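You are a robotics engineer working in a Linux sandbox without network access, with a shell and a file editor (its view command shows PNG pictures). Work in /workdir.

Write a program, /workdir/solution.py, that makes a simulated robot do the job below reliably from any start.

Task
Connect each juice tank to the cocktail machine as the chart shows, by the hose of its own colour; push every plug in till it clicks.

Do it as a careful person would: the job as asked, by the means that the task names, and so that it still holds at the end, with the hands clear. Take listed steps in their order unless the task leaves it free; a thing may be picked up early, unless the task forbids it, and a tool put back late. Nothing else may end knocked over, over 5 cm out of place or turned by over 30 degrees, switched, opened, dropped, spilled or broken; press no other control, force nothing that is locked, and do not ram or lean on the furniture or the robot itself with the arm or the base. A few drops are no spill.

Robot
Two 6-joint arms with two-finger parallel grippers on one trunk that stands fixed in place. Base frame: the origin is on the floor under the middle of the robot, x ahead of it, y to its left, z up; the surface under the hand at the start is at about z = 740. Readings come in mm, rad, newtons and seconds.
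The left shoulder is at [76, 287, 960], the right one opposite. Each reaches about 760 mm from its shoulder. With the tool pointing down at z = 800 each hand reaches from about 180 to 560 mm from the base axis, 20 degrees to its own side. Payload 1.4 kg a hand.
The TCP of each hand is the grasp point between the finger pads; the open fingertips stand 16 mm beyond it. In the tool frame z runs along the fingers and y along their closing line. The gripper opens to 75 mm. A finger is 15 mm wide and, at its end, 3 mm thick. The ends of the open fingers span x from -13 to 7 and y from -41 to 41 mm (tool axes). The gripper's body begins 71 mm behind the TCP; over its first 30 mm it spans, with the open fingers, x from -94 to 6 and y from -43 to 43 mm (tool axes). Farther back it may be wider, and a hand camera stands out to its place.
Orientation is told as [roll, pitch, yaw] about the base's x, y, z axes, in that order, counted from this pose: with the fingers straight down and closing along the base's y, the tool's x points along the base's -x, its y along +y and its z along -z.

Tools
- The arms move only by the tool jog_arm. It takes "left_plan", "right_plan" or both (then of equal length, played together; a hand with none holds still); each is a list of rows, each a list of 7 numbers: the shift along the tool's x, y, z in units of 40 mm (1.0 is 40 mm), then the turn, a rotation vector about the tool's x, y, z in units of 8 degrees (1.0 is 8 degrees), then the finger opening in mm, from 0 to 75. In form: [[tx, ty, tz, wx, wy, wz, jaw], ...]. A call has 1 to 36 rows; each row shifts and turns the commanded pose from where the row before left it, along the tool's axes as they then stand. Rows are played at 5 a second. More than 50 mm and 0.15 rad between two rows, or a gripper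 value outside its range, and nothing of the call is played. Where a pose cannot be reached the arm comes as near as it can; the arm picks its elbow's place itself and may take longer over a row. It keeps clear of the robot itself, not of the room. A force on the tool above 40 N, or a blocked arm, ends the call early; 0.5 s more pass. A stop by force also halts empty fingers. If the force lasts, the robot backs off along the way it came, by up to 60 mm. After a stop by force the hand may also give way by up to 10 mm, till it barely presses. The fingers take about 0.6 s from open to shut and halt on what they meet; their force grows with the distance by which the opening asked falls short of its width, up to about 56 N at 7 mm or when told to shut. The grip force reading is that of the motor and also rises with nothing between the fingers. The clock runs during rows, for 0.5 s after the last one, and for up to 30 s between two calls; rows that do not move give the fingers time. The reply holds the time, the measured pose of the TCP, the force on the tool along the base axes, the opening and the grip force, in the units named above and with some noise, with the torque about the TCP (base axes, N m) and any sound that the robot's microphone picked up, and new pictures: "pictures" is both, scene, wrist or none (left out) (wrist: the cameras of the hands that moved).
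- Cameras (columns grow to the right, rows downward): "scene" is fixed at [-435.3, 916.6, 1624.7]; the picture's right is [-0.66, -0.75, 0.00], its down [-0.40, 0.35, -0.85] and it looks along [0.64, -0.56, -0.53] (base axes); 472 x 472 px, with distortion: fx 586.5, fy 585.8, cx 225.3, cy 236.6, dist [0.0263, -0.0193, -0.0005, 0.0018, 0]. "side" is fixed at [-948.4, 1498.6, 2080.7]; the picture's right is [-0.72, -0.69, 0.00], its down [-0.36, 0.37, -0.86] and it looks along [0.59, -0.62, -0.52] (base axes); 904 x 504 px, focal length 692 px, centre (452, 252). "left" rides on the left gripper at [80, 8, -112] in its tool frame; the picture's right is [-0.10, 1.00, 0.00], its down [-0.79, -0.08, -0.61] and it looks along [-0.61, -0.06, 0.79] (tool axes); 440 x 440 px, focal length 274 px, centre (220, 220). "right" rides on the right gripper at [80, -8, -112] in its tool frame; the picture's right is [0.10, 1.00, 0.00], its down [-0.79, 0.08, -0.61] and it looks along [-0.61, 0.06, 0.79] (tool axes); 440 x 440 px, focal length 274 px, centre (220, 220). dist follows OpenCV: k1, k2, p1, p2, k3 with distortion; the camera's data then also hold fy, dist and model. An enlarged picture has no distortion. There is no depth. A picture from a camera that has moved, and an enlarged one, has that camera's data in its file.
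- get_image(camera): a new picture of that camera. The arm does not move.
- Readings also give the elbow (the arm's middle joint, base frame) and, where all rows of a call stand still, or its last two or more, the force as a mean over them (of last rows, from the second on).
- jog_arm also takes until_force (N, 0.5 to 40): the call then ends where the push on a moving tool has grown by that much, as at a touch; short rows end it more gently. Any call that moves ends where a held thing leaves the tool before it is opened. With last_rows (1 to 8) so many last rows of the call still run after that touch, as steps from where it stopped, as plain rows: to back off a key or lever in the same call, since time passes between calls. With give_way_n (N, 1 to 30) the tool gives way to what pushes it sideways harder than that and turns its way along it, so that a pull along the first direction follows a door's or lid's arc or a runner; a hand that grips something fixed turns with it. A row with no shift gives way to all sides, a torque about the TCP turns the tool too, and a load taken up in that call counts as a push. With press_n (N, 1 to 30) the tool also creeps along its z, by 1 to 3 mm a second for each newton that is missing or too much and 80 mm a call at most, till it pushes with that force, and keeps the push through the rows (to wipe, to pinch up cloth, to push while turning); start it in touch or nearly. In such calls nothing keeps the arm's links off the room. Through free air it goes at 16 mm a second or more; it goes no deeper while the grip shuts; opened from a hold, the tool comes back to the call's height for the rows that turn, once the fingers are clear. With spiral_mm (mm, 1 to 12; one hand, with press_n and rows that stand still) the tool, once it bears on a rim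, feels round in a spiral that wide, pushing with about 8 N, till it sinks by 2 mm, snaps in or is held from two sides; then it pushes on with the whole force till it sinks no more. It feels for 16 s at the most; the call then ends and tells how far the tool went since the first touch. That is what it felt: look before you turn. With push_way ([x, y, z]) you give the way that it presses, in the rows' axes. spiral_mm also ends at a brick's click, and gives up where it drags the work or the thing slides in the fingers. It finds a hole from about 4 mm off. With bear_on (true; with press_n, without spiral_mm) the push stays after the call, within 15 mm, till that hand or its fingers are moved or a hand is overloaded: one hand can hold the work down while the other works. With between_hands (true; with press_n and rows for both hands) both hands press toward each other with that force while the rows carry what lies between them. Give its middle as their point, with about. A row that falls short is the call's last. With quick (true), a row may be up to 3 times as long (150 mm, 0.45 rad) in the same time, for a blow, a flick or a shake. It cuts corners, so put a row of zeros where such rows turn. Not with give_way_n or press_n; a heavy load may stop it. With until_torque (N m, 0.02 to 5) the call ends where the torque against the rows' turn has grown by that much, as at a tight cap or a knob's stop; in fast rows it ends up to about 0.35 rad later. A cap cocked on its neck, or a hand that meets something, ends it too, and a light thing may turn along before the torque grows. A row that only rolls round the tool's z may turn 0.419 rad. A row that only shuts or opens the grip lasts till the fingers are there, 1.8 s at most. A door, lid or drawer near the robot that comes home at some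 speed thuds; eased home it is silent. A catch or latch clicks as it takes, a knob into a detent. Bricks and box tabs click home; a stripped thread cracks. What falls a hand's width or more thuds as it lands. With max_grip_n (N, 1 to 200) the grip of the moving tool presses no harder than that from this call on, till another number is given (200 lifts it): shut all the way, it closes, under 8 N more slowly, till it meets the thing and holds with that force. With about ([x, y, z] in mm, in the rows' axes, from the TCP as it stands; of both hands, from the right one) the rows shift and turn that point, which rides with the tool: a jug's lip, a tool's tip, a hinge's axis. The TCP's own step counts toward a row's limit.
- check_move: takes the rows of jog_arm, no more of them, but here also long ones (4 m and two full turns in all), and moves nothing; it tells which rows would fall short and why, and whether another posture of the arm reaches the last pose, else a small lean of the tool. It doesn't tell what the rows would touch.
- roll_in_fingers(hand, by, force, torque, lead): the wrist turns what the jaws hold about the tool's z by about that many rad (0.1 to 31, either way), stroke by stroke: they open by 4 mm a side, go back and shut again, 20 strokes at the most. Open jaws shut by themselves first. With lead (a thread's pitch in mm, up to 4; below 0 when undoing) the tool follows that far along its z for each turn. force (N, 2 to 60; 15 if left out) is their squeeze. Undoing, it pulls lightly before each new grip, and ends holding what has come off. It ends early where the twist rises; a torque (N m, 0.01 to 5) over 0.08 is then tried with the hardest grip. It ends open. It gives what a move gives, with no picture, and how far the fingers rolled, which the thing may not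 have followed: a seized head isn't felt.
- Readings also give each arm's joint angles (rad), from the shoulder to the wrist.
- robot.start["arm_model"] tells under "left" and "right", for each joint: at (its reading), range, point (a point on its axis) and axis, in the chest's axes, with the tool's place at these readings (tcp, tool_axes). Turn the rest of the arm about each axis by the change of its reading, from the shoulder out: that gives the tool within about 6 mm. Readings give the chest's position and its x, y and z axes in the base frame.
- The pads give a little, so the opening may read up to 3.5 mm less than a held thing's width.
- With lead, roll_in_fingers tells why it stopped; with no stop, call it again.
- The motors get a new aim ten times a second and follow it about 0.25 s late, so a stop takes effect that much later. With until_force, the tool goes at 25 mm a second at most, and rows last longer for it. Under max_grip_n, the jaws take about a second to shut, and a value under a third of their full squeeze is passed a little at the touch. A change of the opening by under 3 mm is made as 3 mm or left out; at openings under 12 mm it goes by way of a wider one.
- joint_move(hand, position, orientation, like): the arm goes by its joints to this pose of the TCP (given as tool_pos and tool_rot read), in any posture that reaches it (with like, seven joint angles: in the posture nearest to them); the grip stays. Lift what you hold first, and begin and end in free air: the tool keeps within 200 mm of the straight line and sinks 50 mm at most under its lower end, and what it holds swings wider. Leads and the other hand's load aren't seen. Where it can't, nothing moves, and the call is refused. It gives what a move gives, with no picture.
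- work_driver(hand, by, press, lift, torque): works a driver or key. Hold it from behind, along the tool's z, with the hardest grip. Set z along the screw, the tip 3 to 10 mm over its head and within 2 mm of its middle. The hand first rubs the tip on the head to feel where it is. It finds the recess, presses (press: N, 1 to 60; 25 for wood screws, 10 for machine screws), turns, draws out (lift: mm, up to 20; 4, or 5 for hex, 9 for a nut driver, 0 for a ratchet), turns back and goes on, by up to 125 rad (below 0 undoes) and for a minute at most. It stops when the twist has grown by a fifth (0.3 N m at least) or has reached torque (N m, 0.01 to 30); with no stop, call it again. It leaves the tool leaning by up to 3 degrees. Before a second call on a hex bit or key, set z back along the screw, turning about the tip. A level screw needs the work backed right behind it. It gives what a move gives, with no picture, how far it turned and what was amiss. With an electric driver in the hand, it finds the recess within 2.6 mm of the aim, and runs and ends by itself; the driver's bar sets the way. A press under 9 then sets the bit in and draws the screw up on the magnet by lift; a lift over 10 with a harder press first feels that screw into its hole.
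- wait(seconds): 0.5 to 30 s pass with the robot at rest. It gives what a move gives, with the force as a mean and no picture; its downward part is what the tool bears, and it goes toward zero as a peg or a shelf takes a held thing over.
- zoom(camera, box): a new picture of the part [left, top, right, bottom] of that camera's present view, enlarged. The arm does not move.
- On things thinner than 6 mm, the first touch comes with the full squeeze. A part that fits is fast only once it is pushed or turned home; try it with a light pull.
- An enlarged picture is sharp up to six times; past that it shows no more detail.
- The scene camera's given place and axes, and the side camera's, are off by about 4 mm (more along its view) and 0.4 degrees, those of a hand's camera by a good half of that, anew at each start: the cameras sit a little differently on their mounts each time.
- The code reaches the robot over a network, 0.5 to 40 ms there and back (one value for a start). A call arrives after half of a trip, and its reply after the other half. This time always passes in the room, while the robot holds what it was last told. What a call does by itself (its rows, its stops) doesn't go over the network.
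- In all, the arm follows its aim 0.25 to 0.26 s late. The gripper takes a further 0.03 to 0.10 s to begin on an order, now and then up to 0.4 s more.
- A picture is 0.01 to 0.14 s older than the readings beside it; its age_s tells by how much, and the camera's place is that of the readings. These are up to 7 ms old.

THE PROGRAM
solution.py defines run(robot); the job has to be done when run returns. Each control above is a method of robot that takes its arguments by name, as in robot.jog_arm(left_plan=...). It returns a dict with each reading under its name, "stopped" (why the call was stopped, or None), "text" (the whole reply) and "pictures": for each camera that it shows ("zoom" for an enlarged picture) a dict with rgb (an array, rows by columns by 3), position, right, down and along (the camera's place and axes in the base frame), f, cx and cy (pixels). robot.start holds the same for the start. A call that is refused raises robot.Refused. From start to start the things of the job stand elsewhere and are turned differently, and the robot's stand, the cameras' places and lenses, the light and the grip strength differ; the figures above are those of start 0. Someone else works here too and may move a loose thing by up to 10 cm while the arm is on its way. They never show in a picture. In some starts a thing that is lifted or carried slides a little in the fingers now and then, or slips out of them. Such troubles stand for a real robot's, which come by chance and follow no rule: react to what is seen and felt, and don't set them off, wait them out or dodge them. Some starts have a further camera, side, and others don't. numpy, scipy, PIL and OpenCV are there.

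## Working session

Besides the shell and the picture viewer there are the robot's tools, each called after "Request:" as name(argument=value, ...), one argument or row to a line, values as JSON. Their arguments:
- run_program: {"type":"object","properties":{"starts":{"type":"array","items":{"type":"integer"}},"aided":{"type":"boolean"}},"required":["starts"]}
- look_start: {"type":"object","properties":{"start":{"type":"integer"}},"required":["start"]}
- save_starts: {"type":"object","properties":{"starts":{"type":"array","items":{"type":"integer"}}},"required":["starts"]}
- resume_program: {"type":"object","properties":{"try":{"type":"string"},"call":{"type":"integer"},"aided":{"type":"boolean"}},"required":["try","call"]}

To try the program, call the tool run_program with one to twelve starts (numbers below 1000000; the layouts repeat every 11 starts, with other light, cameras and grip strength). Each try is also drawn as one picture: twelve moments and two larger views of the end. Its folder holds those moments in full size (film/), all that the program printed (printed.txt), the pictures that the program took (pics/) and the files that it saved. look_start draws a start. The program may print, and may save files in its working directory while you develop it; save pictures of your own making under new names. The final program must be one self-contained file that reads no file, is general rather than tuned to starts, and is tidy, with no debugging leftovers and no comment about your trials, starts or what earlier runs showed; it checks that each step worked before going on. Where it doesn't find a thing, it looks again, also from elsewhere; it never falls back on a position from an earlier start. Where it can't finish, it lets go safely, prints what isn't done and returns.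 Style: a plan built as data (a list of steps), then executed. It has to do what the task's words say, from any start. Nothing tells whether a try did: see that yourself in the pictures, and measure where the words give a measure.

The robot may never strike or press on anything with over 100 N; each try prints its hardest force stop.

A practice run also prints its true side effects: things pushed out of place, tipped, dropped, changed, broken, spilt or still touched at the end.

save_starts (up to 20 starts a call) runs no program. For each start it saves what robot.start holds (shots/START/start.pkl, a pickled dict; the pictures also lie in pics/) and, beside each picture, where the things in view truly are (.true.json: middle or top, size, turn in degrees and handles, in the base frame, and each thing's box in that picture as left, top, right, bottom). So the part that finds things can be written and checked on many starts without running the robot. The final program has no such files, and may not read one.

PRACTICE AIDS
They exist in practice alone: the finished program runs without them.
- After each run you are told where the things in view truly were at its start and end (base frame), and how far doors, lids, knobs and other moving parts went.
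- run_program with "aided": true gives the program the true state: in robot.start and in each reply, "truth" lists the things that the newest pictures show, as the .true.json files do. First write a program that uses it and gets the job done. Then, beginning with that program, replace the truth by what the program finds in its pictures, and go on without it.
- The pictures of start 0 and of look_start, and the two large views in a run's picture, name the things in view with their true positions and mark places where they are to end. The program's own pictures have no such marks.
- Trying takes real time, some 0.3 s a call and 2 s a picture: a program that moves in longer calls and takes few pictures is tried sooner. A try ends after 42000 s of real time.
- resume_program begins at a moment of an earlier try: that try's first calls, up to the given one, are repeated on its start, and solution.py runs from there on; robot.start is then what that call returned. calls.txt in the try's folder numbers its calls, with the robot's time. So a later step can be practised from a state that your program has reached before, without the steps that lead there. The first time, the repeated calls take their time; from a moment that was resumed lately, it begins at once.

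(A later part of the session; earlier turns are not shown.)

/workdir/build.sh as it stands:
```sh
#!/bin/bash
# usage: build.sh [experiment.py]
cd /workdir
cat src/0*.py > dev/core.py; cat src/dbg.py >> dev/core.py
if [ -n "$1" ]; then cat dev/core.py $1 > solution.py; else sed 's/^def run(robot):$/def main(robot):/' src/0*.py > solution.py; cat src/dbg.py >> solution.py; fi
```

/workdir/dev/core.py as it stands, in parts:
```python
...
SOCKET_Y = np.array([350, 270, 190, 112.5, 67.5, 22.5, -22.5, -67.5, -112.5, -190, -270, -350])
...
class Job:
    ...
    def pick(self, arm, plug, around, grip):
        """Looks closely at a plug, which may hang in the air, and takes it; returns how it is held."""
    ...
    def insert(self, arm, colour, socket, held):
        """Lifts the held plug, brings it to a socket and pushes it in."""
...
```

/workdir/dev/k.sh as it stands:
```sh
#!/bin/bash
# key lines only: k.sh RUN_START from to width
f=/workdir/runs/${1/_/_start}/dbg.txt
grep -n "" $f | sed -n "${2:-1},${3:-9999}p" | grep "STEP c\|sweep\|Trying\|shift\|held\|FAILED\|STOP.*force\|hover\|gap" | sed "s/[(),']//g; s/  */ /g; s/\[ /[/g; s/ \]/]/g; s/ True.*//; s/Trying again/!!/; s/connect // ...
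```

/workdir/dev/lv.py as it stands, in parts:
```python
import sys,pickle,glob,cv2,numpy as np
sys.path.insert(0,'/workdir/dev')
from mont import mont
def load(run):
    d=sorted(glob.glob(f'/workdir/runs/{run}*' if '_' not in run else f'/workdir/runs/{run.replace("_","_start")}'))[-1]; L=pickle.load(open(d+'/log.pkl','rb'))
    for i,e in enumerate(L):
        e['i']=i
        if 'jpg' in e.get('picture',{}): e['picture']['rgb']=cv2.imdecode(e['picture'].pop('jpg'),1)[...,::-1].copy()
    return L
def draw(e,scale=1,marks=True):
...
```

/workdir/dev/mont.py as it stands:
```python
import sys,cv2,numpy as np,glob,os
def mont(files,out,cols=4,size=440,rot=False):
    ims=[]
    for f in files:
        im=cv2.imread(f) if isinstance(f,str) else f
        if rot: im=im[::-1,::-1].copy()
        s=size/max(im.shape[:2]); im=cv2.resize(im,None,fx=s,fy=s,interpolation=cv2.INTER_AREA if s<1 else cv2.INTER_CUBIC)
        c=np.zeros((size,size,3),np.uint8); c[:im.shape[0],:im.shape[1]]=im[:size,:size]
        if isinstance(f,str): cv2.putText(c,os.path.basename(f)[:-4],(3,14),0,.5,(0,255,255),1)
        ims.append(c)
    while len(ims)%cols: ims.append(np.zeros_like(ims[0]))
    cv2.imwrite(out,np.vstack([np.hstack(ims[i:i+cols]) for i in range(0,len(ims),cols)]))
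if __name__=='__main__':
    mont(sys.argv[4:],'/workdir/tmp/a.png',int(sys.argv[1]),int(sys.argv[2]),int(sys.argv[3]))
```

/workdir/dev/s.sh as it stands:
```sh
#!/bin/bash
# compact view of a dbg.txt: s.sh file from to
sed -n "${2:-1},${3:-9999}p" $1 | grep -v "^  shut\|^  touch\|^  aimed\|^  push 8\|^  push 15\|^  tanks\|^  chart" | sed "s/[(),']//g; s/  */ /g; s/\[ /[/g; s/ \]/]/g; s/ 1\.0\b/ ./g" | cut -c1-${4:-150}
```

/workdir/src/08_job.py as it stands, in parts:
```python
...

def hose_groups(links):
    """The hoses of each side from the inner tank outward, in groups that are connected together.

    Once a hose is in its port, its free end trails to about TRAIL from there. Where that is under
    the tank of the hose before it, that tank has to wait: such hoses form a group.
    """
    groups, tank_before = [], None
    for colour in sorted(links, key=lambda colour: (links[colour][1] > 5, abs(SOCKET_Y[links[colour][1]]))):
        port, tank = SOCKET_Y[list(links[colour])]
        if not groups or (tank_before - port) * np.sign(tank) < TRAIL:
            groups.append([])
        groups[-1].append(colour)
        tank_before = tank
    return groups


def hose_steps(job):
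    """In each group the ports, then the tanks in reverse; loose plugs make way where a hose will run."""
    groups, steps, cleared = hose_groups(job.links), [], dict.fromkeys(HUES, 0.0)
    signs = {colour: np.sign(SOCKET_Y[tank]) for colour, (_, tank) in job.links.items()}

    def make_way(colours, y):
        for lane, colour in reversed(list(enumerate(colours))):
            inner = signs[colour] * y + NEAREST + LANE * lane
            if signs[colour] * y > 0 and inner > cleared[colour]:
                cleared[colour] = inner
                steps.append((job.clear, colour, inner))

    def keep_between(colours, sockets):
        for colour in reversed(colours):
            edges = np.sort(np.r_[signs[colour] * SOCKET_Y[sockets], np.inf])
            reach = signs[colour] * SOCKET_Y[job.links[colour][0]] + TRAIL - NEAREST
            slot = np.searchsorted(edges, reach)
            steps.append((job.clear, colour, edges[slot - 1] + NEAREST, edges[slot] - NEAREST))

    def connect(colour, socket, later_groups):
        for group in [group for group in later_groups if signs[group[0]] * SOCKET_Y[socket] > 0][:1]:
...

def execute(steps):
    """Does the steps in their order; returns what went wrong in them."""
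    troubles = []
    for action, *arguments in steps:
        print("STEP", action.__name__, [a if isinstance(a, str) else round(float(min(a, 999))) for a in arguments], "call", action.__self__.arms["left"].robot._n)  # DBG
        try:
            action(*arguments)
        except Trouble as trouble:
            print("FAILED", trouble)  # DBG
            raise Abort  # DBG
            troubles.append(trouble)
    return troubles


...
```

View /workdir/tmp/a.png

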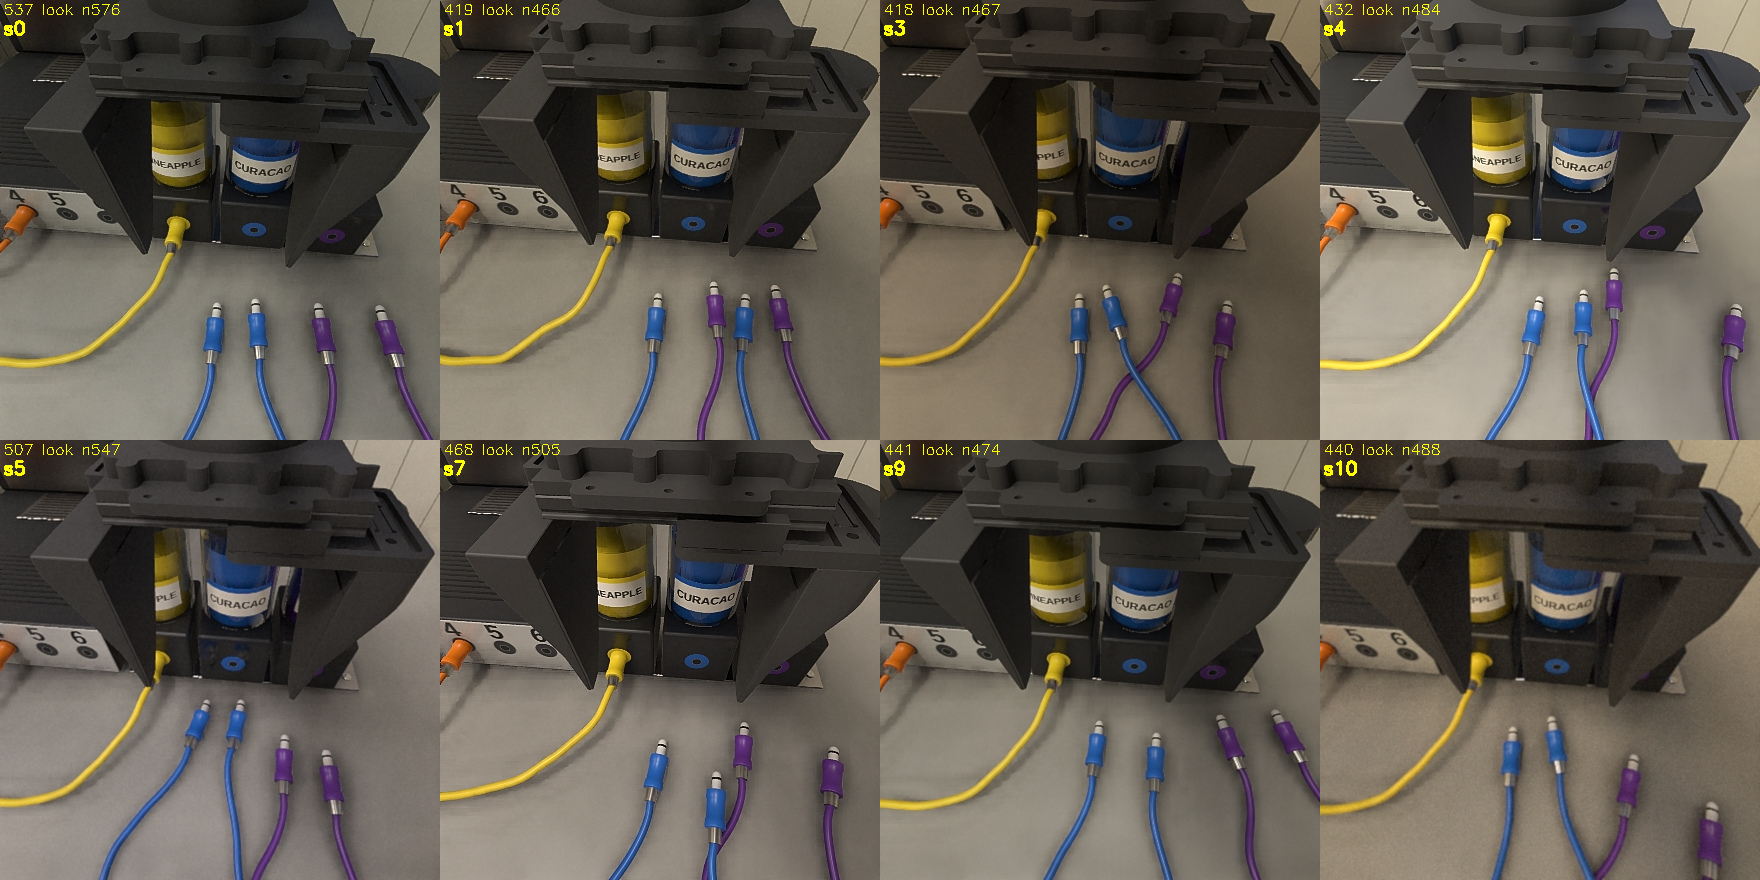

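View /workdir/tmp/b.png

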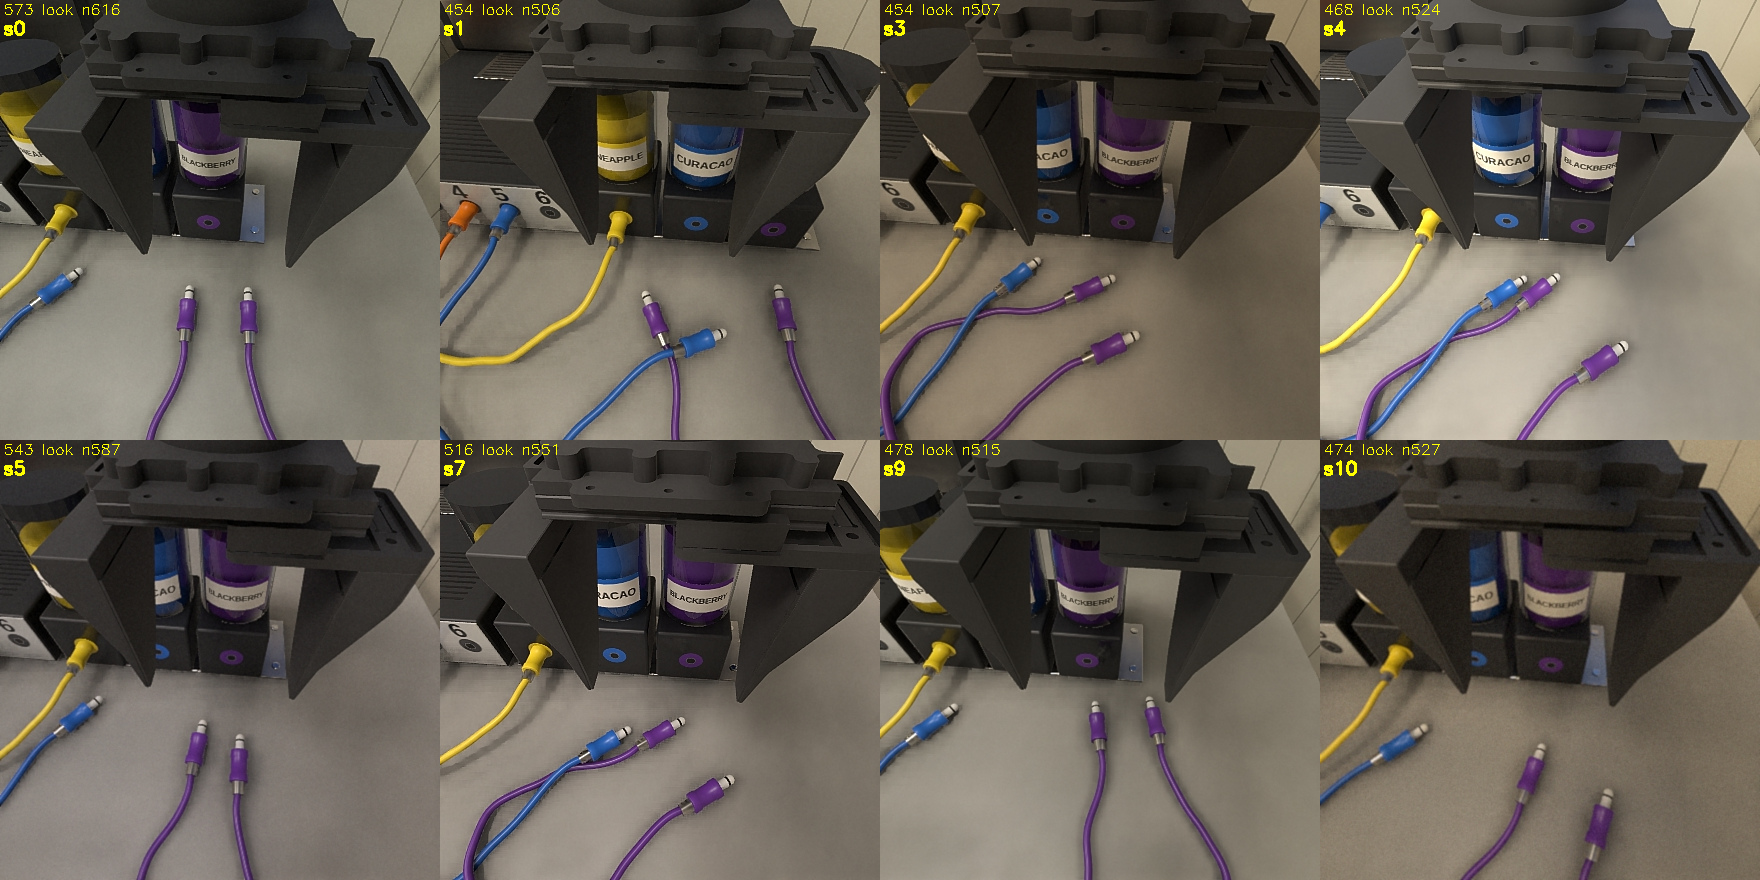

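```bash
cd /workdir && for s in 2 6 8; do echo "=== $s"; dev/k.sh 018_$s 1 9999 90 | grep -v "held.*0\.[789]\|gap.*1\.0$"; done
```

```text
=== 2
8:STEP clear [green 212] call 46
10:STEP clear [red 138] call 49
12:STEP clear [yellow 52] call 52
14: shift yellow [-112. -95.] -4 to [-95. -110.]
15: hover [-111.97 -94.64 9.24] -4 1 0.88
21: shift yellow [-107. -35.] 2 to [-95. -70.]
22: hover [-107.25 -35.26 9.06] 2 2 0.91
28:STEP [orange 6] call 88
32: hover [-89.18 13.77 8.91] -18 1 0.91
45:STEP clear [orange 52 999] call 133
47:STEP [red 5] call 139
51: hover [-77.11 186.12 8.85] 5 1 0.91
63:STEP clear [red 142 999] call 176
65:STEP clear [orange 52 82] call 179
67:STEP [green 3] call 182
71: hover [-121.12 337.18 10.56] -7 8 0.82
75: held [0.13 -0.27 1.67 -2.43 0.54] 0.67
83:STEP [green 0] call 222
93:!!: no loose green plug is to be seen.
103:!!: no loose green plug is to be seen.
113:!!: no loose green plug is to be seen.
123:!!: no loose green plug is to be seen.
133:!!: no loose green plug is to be seen.
143:!!: no loose green plug is to be seen.
153:!!: no loose green plug is to be seen.
163:!!: no loose green plug is to be seen.
173:!!: no loose green plug is to be seen.
183:!!: no loose green plug is to be seen.
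184:FAILED the green plug isnt home in its tank
=== 6
8:STEP clear [green 212] call 46
10:STEP clear [red 138] call 49
12:STEP clear [yellow 52] call 52
14: shift yellow [-58. -3.] 68 to [-55. -146.]
15: hover [-57.85 -3.42 9.01] 68 -1 0.85
21: shift yellow [-140. 17.] 58 to [-95. -70.]
22: hover [-139.35 16.69 9.32] 59 -1 0.82
28:STEP [orange 6] call 95
32: hover [-69.78 33.78 8.91] 18 0 0.91
49:STEP clear [orange 52 999] call 151
51:STEP [red 5] call 154
55: hover [-47.62 199.83 8.72] 10 1 0.94
68:STEP clear [red 142 999] call 192
70:STEP clear [orange 52 82] call 195
72: shift orange [-58. 91.] 26 to [-55. 68.]
73: hover [-57.8 91.09 8.78] 27 1 0.91
80:STEP [green 3] call 214
84: hover [-68.96 319.84 8.8] -12 0 0.82
96:STEP [green 0] call 251
100: hover [-66.83 235.19 8.78] 32 0 0.85
112: gap 0 0.77 [0.51 -0.65 0.05] 0.9
113:STEP [red 1] call 290
117: hover [-73.97 159.6 8.74] 39 1 0.7
129: gap 1 0.86 [-0.05 -0.48 0.05] 0.8
130:STEP [orange 2] call 331
134: hover [-46.7 75.48 8.78] 19 1 0.97
146: gap 2 0.88 [0.11 -0.5 0.05] 0.85
147:STEP [yellow 4] call 372
151: hover [-90.92 -70.25 9.02] 6 1 0.76
163:STEP clear [purple 295] call 417
165: shift purple [-115. -290.] 11 to [-95. -313.]
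166: hover [-114.92 -289.9 8.79] 11 1 0.85
172:STEP clear [blue 220] call 440
174: shift blue [-98. -176.] -7 to [-95. -278.]
175: hover [-98.62 -175.77 9.1] -7 1 0.91
181: shift blue [-101. -72.] 38 to [-85. -238.]
182: hover [-100.44 -72.41 8.59] 38 1 0.61
188: shift blue [-104. -81.] 37 to [-75. -238.]
189: hover [-103.52 -81.33 8.91] 38 -2 0.73
195:STEP [yellow 9] call 489
199: sweep yellow [-40. -11.] -55
204: sweep yellow [-39. -35.] -30
208: shift yellow [-39. -35.] -23 to [-55. -35.]
209: hover [-39.04 -34.77 9.06] -24 2 0.52
217: sweep yellow [-38. -37.] -30
222: sweep yellow [-38. -37.] -30
226: shift yellow [-37. -38.] -19 to [-55. -38.]
227: hover [-43.04 -35.81 11.41] -18 0 0.76
235: sweep yellow [-36. -38.] -25
240: sweep yellow [-36. -38.] -25
244: shift yellow [-35. -39.] -19 to [-55. -39.]
245: hover [-35.74 -38.62 8.52] -20 2 0.7
253: sweep yellow [-35. -36.] -30
255:FAILED the yellow plug isnt home in its tank
=== 8
8:STEP clear [green 212] call 46
10:STEP clear [red 138] call 49
12:STEP clear [yellow 52] call 52
14: shift yellow [-88. -92.] 2 to [-85. -110.]
15: hover [-88.45 -92.2 8.81] 1 1 0.94
21: shift yellow [-89. -33.] 3 to [-85. -70.]
22: hover [-89.66 -32.62 8.8] 3 2 0.91
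28:STEP [orange 6] call 87
32: hover [-92.19 42.27 8.67] -19 1 0.91
44:STEP clear [orange 52 999] call 129
46:STEP [red 5] call 132
50: hover [-40.12 247.88 8.74] 23 1 0.91
62:STEP clear [red 142 999] call 169
64:STEP clear [orange 52 82] call 172
66: shift orange [-55. 94.] 26 to [-55. 68.]
67: hover [-55.2 93.85 8.51] 26 2 0.94
74:STEP [green 3] call 192
78: hover [-65.33 345.43 8.66] 17 1 0.82
90:STEP [green 0] call 233
94: hover [-79.03 245.76 8.6] 38 1 0.88
106: gap 0 0.77 [0.38 -0.57 0.06] 0.85
107:STEP [red 1] call 273
111: hover [-76.23 152.83 8.48] 39 1 0.58
118:!!: the red plug doesnt sit well in the fingers.
122: hover [-49.57 151.72 8.54] 30 0 0.61
125:!!: the fingers didnt close on the plug.
128: hover [-43.63 144.54 8.56] 26 1 0.61
131:!!: the fingers didnt close on the plug.
135: shift red [-42. 143.] 26 to [-55. 143.]
136: hover [-41.79 143.83 10.19] 28 8 0.64
145: sweep red [-39. 134.] 20
149: shift red [-39. 134.] 20 to [-55. 134.]
150: hover [-39.1 133.95 9.02] 19 1 0.67
159: hover [-50.16 140.68 8.47] 21 1 0.67
162:!!: the fingers didnt close on the plug.
166: shift red [-48. 140.] 23 to [-55. 140.]
167: hover [-48.07 140.16 8.44] 23 2 0.64
175: hover [-48.46 141.62 8.49] 21 1 0.61
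178:!!: the fingers didnt close on the plug.
182: sweep red [-46. 138.] 15
184:FAILED the red plug isnt home in its tank
```

```bash
cd /workdir && cat > dev/pick.py <<'E'
# pick.py cols size RUN_START:n,n,n ...  -> first look at or after call n
import sys
sys.path.insert(0,'/workdir/dev')
from lv import *
cols,size=int(sys.argv[1]),int(sys.argv[2]); ims=[]
for a in sys.argv[3:]:
    r,ns=a.split(':'); L=load(r)
    for n in ns.split(','):
        tag='zoom' if n.endswith('z') else 'look'; n=int(n.rstrip('z'))
        P=[e for e in L if e['tag']==tag and e['n']>=n] or [e for e in L if e['tag']==tag][-1:]
        im=draw(P[0],size/440,0); cv2.putText(im,r,(3,34),0,.6,(0,255,255),2); ims.append(im)
mont(ims,'/workdir/tmp/a.png',cols,size)
E
python3 dev/pick.py 4 440 018_2:47,187,220,228 018_6:377,415,447,495 018_8:50,170,278,300
```

```text
(no output)
```

View /workdir/tmp/a.png

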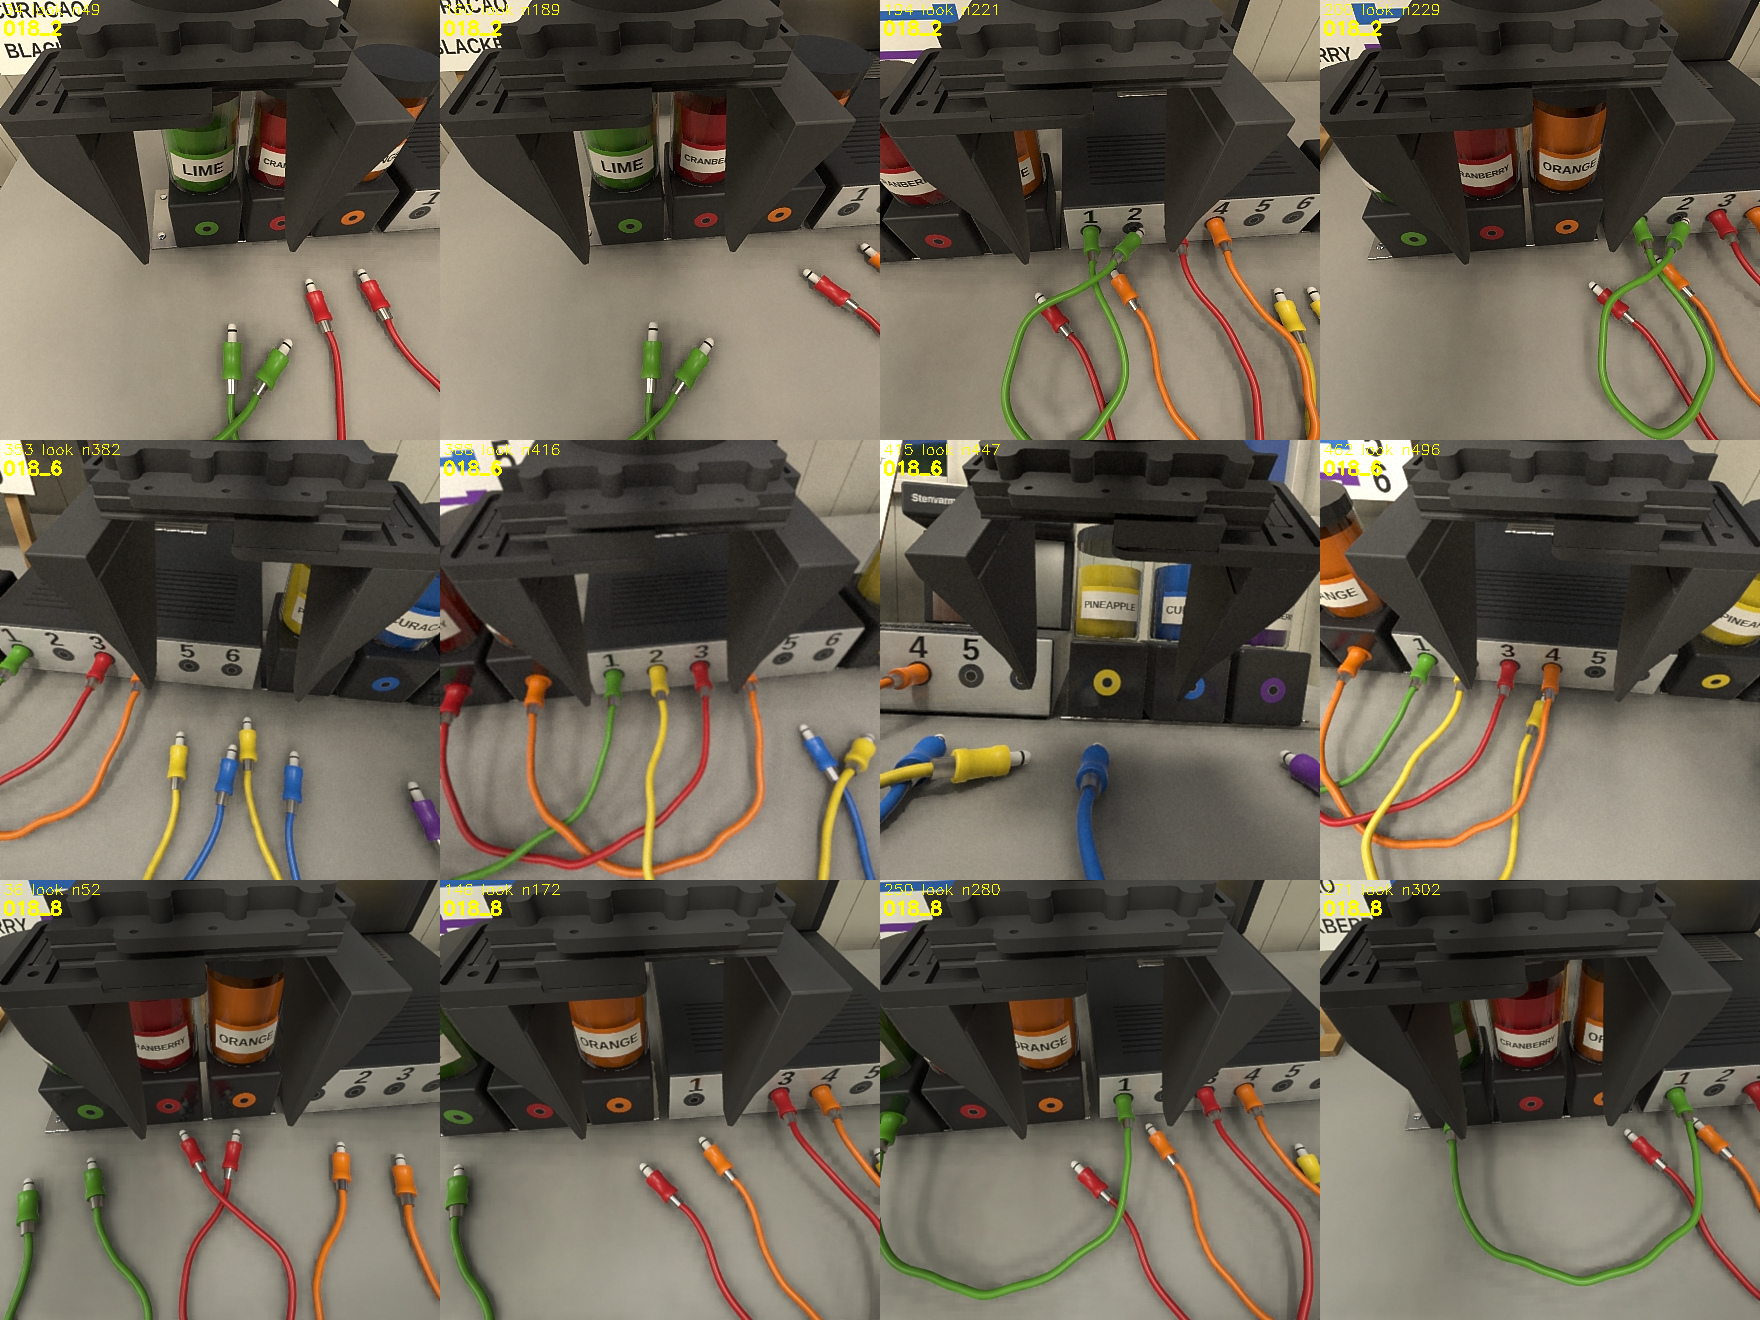

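```bash
cd /workdir && dev/s.sh runs/018_start8/dbg.txt 107 150 130; for s in 0 5 9 10 1 3 4 7; do echo "=== $s"; awk '/STEP/{st=$0} /Trying|sweep|STOP|press again/{print st " :: " $0}' runs/018_start$s/dbg.txt | grep -v "'blue', 10" | sed "s/[(),']//g; s/  */ /g" | cut -c1-130; done
```

```text
STEP connect [red 1] call 273
 scan 270 True [r -76 153 39 . o -43 74 21 .]
 scan 153 True [r -76 153 38 . o -44 74 20 . y -86 -72 7 0.7]
 cover 0.07
 hover [-76.23 152.83 8.48] 39 1 0.58 True -2.0 46.0 0.0 -0.0 27.0
 down n288 [-79.7 142.6 23.9] p47 F [-2. 2. 4.] o 26.7 [-6.8 -5.8 -3.8] 7.5
 lower n289 [-78.7 142.5 21.6] p47 F [-3. 2. 5.] o 26.7 [-5.6 -6.5 -1.7] 5.2
 lifted n291 [-80.5 146.6 82.6] p47 F [-1. 1. -3.] o 15.1
 held [-2.03 0.43 2.98 -12.56 0.85] 0.81 True [2.88 1.19 33.46]
 laid n296 [-75.9 229.2 22.1] p46 F [-0. -0. 3.] o 15.1
Trying again: the red plug doesnt sit well in the fingers.
 scan 270 True [r -50 151 31 . o -43 74 22 .]
 scan 151 True [r -50 152 29 . o -43 74 20 . y -87 -71 -1 0.6]
 cover 0.01
 hover [-49.57 151.72 8.54] 30 0 0.61 True -2.0 46.0 0.0 -0.0 27.0
 down n313 [-54.4 143.8 28.8] p48 F [-6. 1. 10.] o 27.0 [-11. -4.5 -6.4] 12.4
Trying again: the fingers didnt close on the plug.
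 scan 270 True [r -44 144 28 . o -43 74 21 .]
 scan 144 True [r -44 145 27 . o -43 75 20 . y -87 -72 5 0.7]
 hover [-43.63 144.54 8.56] 26 1 0.61 True -2.0 46.0 0.0 -0.0 27.0
 down n331 [-49.2 140.4 33.7] p49 F [-10. 4. 15.] o 26.7 [-15.4 -1.2 -9.] 17.3
Trying again: the fingers didnt close on the plug.
 scan 270 True [r -43 142 23 0.9 o -43 74 22 .]
 scan 142 True [r -42 143 26 . o -43 75 20 . y -87 -71 -1 0.8]
 cover 0.03
 shift red [-42. 143.] 26 to [-55. 143.]
 hover [-41.79 143.83 10.19] 28 8 0.64 True -45.0 46.0 0.0 -0.0 27.0
 down n349 [-86. 116.5 20.9] p55 F [-1. 3. 4.] o 27.3 [-6.3 -3. -1.6] 6.1
 lower n350 [-84.7 116.4 18.5] p55 F [-1. 3. 3.] o 27.3 [-5.1 -3.8 0.7] 3.7
 lifted n352 [-90.9 107.7 35.6] p55 F [6. -2. -4.] o 6.1
 laid n353 [-91.6 125.4 36.2] p50 F [3. -2. 1.] o 5.8
 scan 270 True [r -39 134 20 . o -43 74 22 .]
 scan 134 True [r -39 134 20 . o -43 75 20 . y -87 -71 -1 0.9]
 cover 0.15
 sweep red [-39. 134.] 20
 swept n364 [-62.5 110.9 21.5] p47 F [1. -7. -2.] o 0.0
 scan 270 True [r -39 134 20 . o -43 74 22 .]
 scan 134 True [r -39 134 20 . o -43 74 20 . y -87 -71 -1 0.9]
 shift red [-39. 134.] 20 to [-55. 134.]
 hover [-39.1 133.95 9.02] 19 1 0.67 True -45.0 46.0 0.0 -0.0 27.0
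=== 0
STEP clear [orange 52 82] call 147 :: Trying again: the orange plug lies out of reach.
STEP clear [orange 52 82] call 147 :: Trying again: the orange plug lies out of reach.
STEP clear [orange 52 82] call 147 :: Trying again: the orange plug lies out of reach.
STEP clear [orange 52 82] call 147 :: Trying again: the orange plug lies out of reach.
STEP clear [orange 52 82] call 147 :: Trying again: the orange plug lies out of reach.
STEP clear [orange 52 82] call 147 :: Trying again: the orange plug lies out of reach.
STEP connect [red 1] call 288 :: sweep red [-124. 182.] -15
STEP connect [red 1] call 288 :: STOP None chest axes: [[1.0 0.0 0.0] [0.0 1.0 0.0] [0.0 0.0 1.0]]
STEP connect [orange 2] call 338 :: Trying again: the orange plug doesnt sit well in the fingers.
STEP connect [orange 2] call 338 :: STOP stopped in row 5 left hand: the arm was blocked; the commanded pose is now the measured o
STEP connect [orange 2] call 338 :: STOP stopped in row 10 left hand: the arm was blocked; the commanded pose is now the measured 
STEP clear [blue 220] call 493 :: STOP None stops so far: 2
=== 5
STEP connect [green 0] call 239 :: STOP stopped in row 4 left hand: the arm was blocked; the commanded pose is now the measured on
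STEP connect [red 1] call 295 :: Trying again: the red plug doesnt sit well in the fingers.
STEP connect [red 1] call 295 :: STOP stopped in row 4 left hand: the arm was blocked; the commanded pose is now the measured one 
=== 9
STEP clear [blue 220] call 393 :: STOP None chest axes: [[1.0 0.0 0.0] [0.0 1.0 0.0] [0.0 0.0 1.0]]
=== 10
STEP connect [red 1] call 255 :: sweep red [-78. 151.] 15
STEP connect [red 1] call 255 :: STOP stopped in row 4 left hand: the arm was blocked; the commanded pose is now the measured one 
STEP connect [purple 11] call 560 :: sweep purple [ -77. -244.] -15
=== 1
STEP connect [green 3] call 177 :: STOP stopped in row 5 left hand: the arm was blocked; the commanded pose is now the measured on
STEP connect [red 1] call 256 :: STOP stopped in row 4 left hand: the arm was blocked; the commanded pose is now the measured one 
STEP connect [purple 8] call 499 :: Trying again: the purple plug doesnt sit well in the fingers.
=== 3
STEP connect [green 3] call 169 :: STOP stopped in row 5 left hand: the arm was blocked; the commanded pose is now the measured on
STEP connect [orange 2] call 283 :: STOP stopped in row 4 left hand: the arm was blocked; the commanded pose is now the measured o
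=== 4
STEP connect [purple 8] call 517 :: sweep purple [ -63. -307.] -15
=== 7
```

```bash
cd /workdir && python3 dev/lv.py 018_8 4 440 1 "[e for e in P if 282<e['n']<335][:8]"
```

```text
(no output)
```

View /workdir/tmp/a.png

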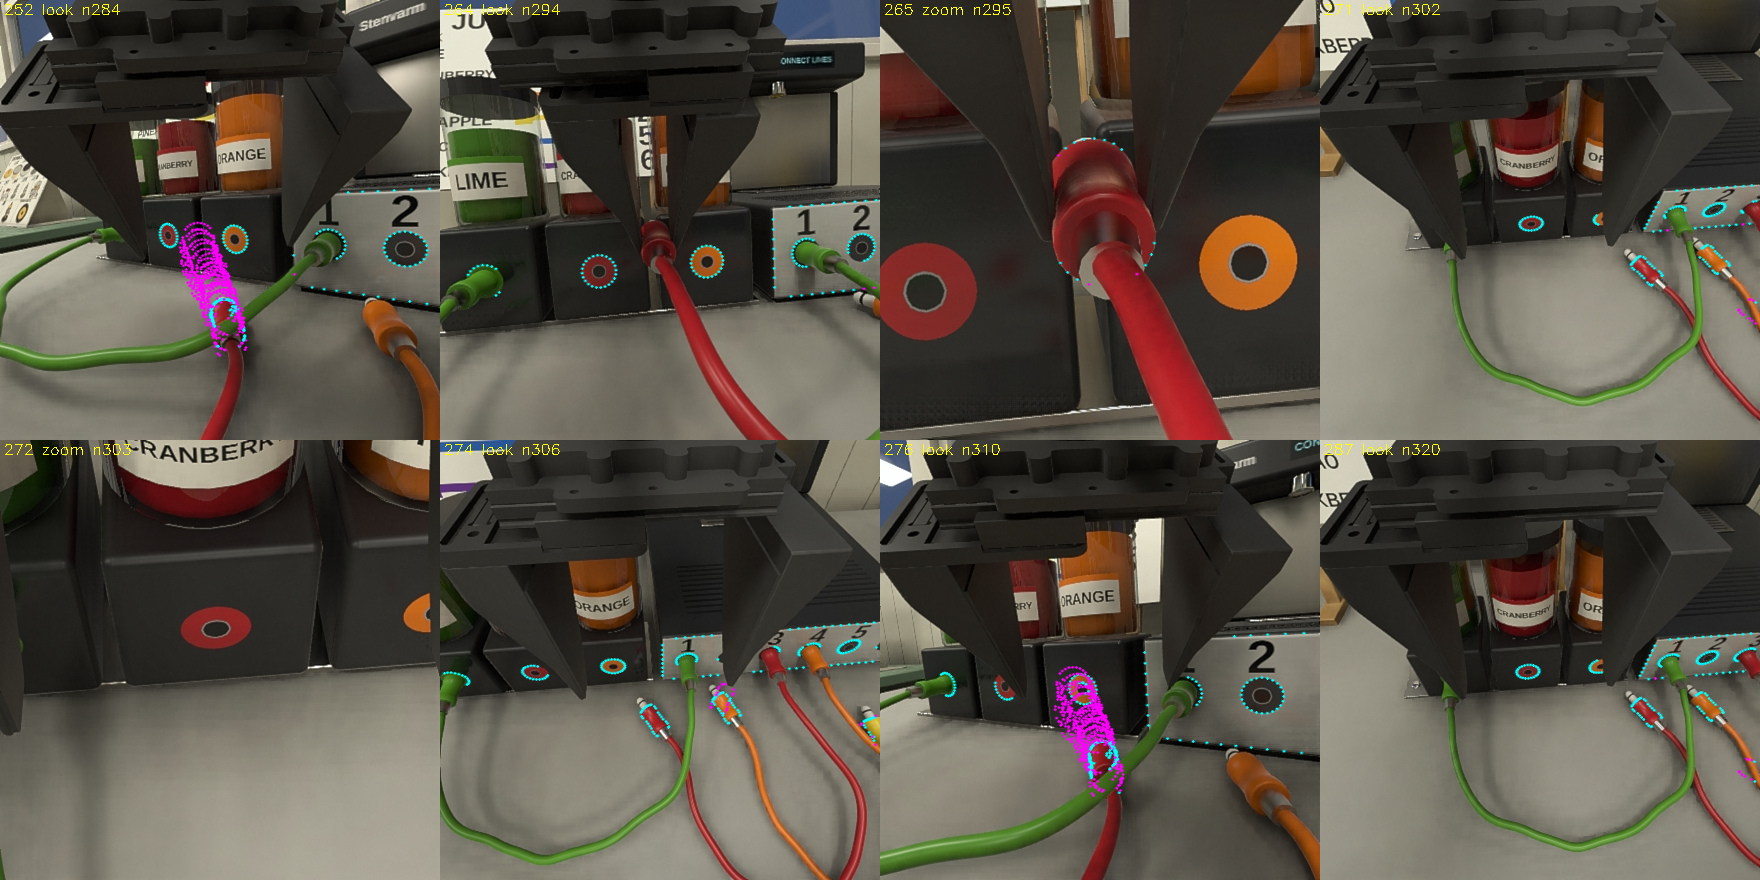

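```bash
cd /workdir && cp -r src tmp/src_v4 && python3 - <<'E'
import re
p='src/08_job.py'; t=open(p).read()
a=t.index('def hose_groups'); b=t.index('def execute')
t=t[:a]+'''def hose_steps(job):
    """The tanks from the outside in, then the ports in reverse: so no fixed hose lies on a loose end."""
    tank_y = {colour: SOCKET_Y[tank] for colour, (_, tank) in job.links.items()}
    inward = sorted(tank_y, key=lambda colour: (tank_y[colour] > 0, -abs(tank_y[colour])))
    steps = []
    for colour in inward:
        y = abs(tank_y[colour])
        steps.append((job.connect, colour, job.links[colour][1]))
        steps.append((job.clear, colour, y - 49 if y > 200 else 60, y - 31))
    return steps + [(job.connect, colour, job.links[colour][0]) for colour in reversed(inward)]


'''+t[b:]
open(p,'w').write(t)
E
./build.sh
```

```text
(no output)
```

Request:
run_program(
  starts=[2,5,6,9],
  aided=true,
)

```text
start 2: the program ran to its end; ended at 1369 s after 949 calls; force stops 0; side effects: none; picture: runs/019_start2/film.png
truly, at the start (base frame, mm): green hose middle [250.0, 377.0, 747.0]; green hose plug middle [349.0, 350.0, 751.0], turned 85.0 degrees; green hose plug middle [340.0, 314.0, 749.0], turned 47.0 degrees; red hose middle [282.0, 221.0, 744.0]; red hose plug middle [391.0, 261.0, 748.0], turned -86.0 degrees; red hose plug middle [398.0, 201.0, 748.0], turned -84.0 degrees; orange hose middle [290.0, 88.0, 744.0]; orange hose plug middle [407.0, 84.0, 748.0], turned -107.0 degrees; orange hose plug middle [390.0, 27.0, 748.0], turned -107.0 degrees; yellow hose middle [258.0, -47.0, 744.0]; yellow hose plug middle [370.0, -81.0, 748.0], turned -93.0 degrees; yellow hose plug middle [373.0, -22.0, 748.0], turned -93.0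 degrees; blue hose middle [268.0, -178.0, 744.0]; blue hose plug middle [367.0, -242.0, 748.0], turned -108.0 degrees; blue hose plug middle [385.0, -185.0, 748.0], turned -108.0 degrees; purple hose middle [291.0, -418.0, 744.0]
truly, at the end (base frame, mm): green hose middle [337.0, 345.0, 759.0]; green hose plug middle [443.0, 310.0, 748.0], turned 88.0 degrees; green hose plug middle [457.0, 366.0, 780.0], turned 91.0 degrees; red hose middle [333.0, 265.0, 753.0]; red hose plug middle [459.0, 286.0, 780.0], turned -89.0 degrees; red hose plug middle [429.0, 204.0, 749.0], turned -104.0 degrees; orange hose middle [359.0, 97.0, 760.0]; orange hose plug middle [461.0, 206.0, 780.0], turned -88.0 degrees; orange hose plug middle [466.0, -6.0, 780.0], turned -90.0 degrees; yellow hose middle [334.0, -158.0, 754.0]; yellow hose plug middle [470.0, -174.0, 780.0], turned -89.0 degrees; yellow hose plug middle [404.0, -54.0, 749.0], turned -54.0 degrees; blue hose middle [351.0, -238.0, 753.0]; blue hose plug middle [472.0, -254.0, 780.0], turned -88.0 degrees; blue hose plug middle [452.0, -190.0, 749.0], turned -82.0 degrees; purple hose middle [351.0, -322.0, 754.0]
FAILED the red plug isn't home in its port
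ABORTED at call 950

start 5: the program ran to its end; ended at 1251 s after 873 calls; force stops 0; side effects: none; picture: runs/019_start5/film.png
truly, at the start (base frame, mm): green hose middle [288.0, 340.0, 744.0]; green hose plug middle [400.0, 375.0, 748.0], turned -87.0 degrees; green hose plug middle [402.0, 316.0, 748.0], turned -87.0 degrees; red hose middle [301.0, 218.0, 746.0]; red hose plug middle [413.0, 268.0, 748.0], turned -78.0 degrees; red hose plug middle [412.0, 214.0, 749.0], turned -76.0 degrees; orange hose middle [297.0, 127.0, 747.0]; orange hose plug middle [411.0, 119.0, 748.0], turned -108.0 degrees; orange hose plug middle [402.0, 73.0, 748.0], turned -105.0 degrees; yellow hose middle [260.0, -11.0, 744.0]; yellow hose plug middle [357.0, -78.0, 748.0], turned -110.0 degrees; yellow hose plug middle [377.0, -21.0, 748.0], turned -110.0 degrees; blue hose middle [298.0, -201.0, 744.0]; blue hose plug middle [403.0, -252.0, 748.0], turned -101.0 degrees; blue hose plug middle [415.0, -194.0, 748.0], turned -101.0 degrees; purple hose middle [254.0, -324.0, 744.0]
truly, at the end (base frame, mm): green hose middle [354.0, 304.0, 753.0]; green hose plug middle [475.0, 313.0, 780.0], turned -94.0 degrees; green hose plug middle [455.0, 258.0, 749.0], turned -98.0 degrees; red hose middle [350.0, 211.0, 753.0]; red hose plug middle [471.0, 233.0, 780.0], turned -93.0 degrees; red hose plug middle [451.0, 142.0, 749.0], turned -109.0 degrees; orange hose middle [356.0, 51.0, 759.0]; orange hose plug middle [465.0, 153.0, 780.0], turned -93.0 degrees; orange hose plug middle [454.0, -59.0, 780.0], turned -95.0 degrees; yellow hose middle [313.0, -198.0, 755.0]; yellow hose plug middle [444.0, -227.0, 780.0], turned -93.0 degrees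; yellow hose plug middle [399.0, -106.0, 749.0], turned -61.0 degrees; blue hose middle [320.0, -281.0, 754.0]; blue hose plug middle [440.0, -307.0, 780.0], turned -93.0 degrees; blue hose plug middle [425.0, -238.0, 749.0], turned -85.0 degrees; purple hose middle [313.0, -362.0, 754.0]
FAILED the red plug isn't home in its port
ABORTED at call 874

start 6: the program ran to its end; ended at 1421 s after 980 calls; force stops 0; side effects: none; picture: runs/019_start6/film.png
truly, at the start (base frame, mm): green hose middle [303.0, 379.0, 744.0]; green hose plug middle [421.0, 383.0, 748.0], turned -103.0 degrees; green hose plug middle [407.0, 325.0, 748.0], turned -103.0 degrees; red hose middle [312.0, 216.0, 744.0]; red hose plug middle [418.0, 266.0, 748.0], turned -80.0 degrees; red hose plug middle [429.0, 207.0, 748.0], turned -80.0 degrees; orange hose middle [291.0, 37.0, 744.0]; orange hose plug middle [400.0, 90.0, 748.0], turned -78.0 degrees; orange hose plug middle [404.0, 32.0, 748.0], turned -76.0 degrees; yellow hose middle [337.0, -89.0, 752.0]; yellow hose plug middle [415.0, 6.0, 749.0], turned -23.0 degrees; yellow hose plug middle [322.0, 36.0, 749.0], turned -9.0 degrees; blue hose middle [265.0, -127.0, 744.0]; blue hose plug middle [377.0, -171.0, 748.0], turned -98.0 degrees; blue hose plug middle [378.0, -111.0, 748.0], turned -98.0 degrees; purple hose middle [255.0, -334.0, 744.0]
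truly, at the end (base frame, mm): green hose middle [340.0, 340.0, 754.0]; green hose plug middle [462.0, 356.0, 780.0], turned -90.0 degrees; green hose plug middle [441.0, 291.0, 749.0], turned -99.0 degrees; red hose middle [337.0, 256.0, 753.0]; red hose plug middle [462.0, 276.0, 780.0], turned -90.0 degrees; red hose plug middle [434.0, 193.0, 749.0], turned -105.0 degrees; orange hose middle [357.0, 91.0, 765.0]; orange hose plug middle [462.0, 196.0, 780.0], turned -90.0 degrees; orange hose plug middle [462.0, -16.0, 780.0], turned -91.0 degrees; yellow hose middle [323.0, -171.0, 757.0]; yellow hose plug middle [461.0, -184.0, 780.0], turned -90.0 degrees; yellow hose plug middle [390.0, -67.0, 749.0], turned -52.0 degrees; blue hose middle [334.0, -250.0, 754.0]; blue hose plug middle [461.0, -264.0, 780.0], turned -90.0 degrees; blue hose plug middle [429.0, -187.0, 749.0], turned -74.0 degrees; purple hose middle [338.0, -327.0, 754.0]
FAILED the red plug isn't home in its port
ABORTED at call 981

start 9: the program ran to its end; ended at 1416 s after 958 calls; force stops 0; side effects: none; picture: runs/019_start9/film.png
truly, at the start (base frame, mm): green hose middle [297.0, 311.0, 744.0]; green hose plug middle [396.0, 375.0, 748.0], turned -71.0 degrees; green hose plug middle [414.0, 318.0, 748.0], turned -73.0 degrees; red hose middle [305.0, 216.0, 747.0]; red hose plug middle [413.0, 192.0, 748.0], turned -117.0 degrees; red hose plug middle [408.0, 171.0, 748.0], turned -100.0 degrees; orange hose middle [253.0, 73.0, 744.0]; orange hose plug middle [370.0, 83.0, 748.0], turned -100.0 degrees; orange hose plug middle [360.0, 24.0, 748.0], turned -100.0 degrees; yellow hose middle [252.0, -139.0, 746.0]; yellow hose plug middle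 [363.0, -151.0, 749.0], turned -81.0 degrees; yellow hose plug middle [365.0, -106.0, 748.0], turned -88.0 degrees; blue hose middle [278.0, -180.0, 744.0]; blue hose plug middle [367.0, -253.0, 748.0], turned -112.0 degrees; blue hose plug middle [396.0, -200.0, 748.0], turned -115.0 degrees; purple hose middle [276.0, -448.0, 744.0]
truly, at the end (base frame, mm): green hose middle [339.0, 304.0, 754.0]; green hose plug middle [464.0, 314.0, 780.0], turned -93.0 degrees; green hose plug middle [433.0, 239.0, 749.0], turned -107.0 degrees; red hose middle [334.0, 219.0, 755.0]; red hose plug middle [461.0, 234.0, 780.0], turned -93.0 degrees; red hose plug middle [428.0, 152.0, 749.0], turned -107.0 degrees; orange hose middle [347.0, 53.0, 764.0]; orange hose plug middle [456.0, 154.0, 780.0], turned -93.0 degrees; orange hose plug middle [447.0, -58.0, 780.0], turned -94.0 degrees; yellow hose middle [306.0, -193.0, 755.0]; yellow hose plug middle [440.0, -226.0, 780.0], turned -92.0 degrees; yellow hose plug middle [386.0, -93.0, 749.0], turned -58.0 degrees; blue hose middle [316.0, -281.0, 753.0]; blue hose plug middle [436.0, -306.0, 780.0], turned -92.0 degrees; blue hose plug middle [421.0, -242.0, 749.0], turned -86.0 degrees; purple hose middle [311.0, -363.0, 753.0]
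FAILED the red plug isn't home in its port
ABORTED at call 959
```

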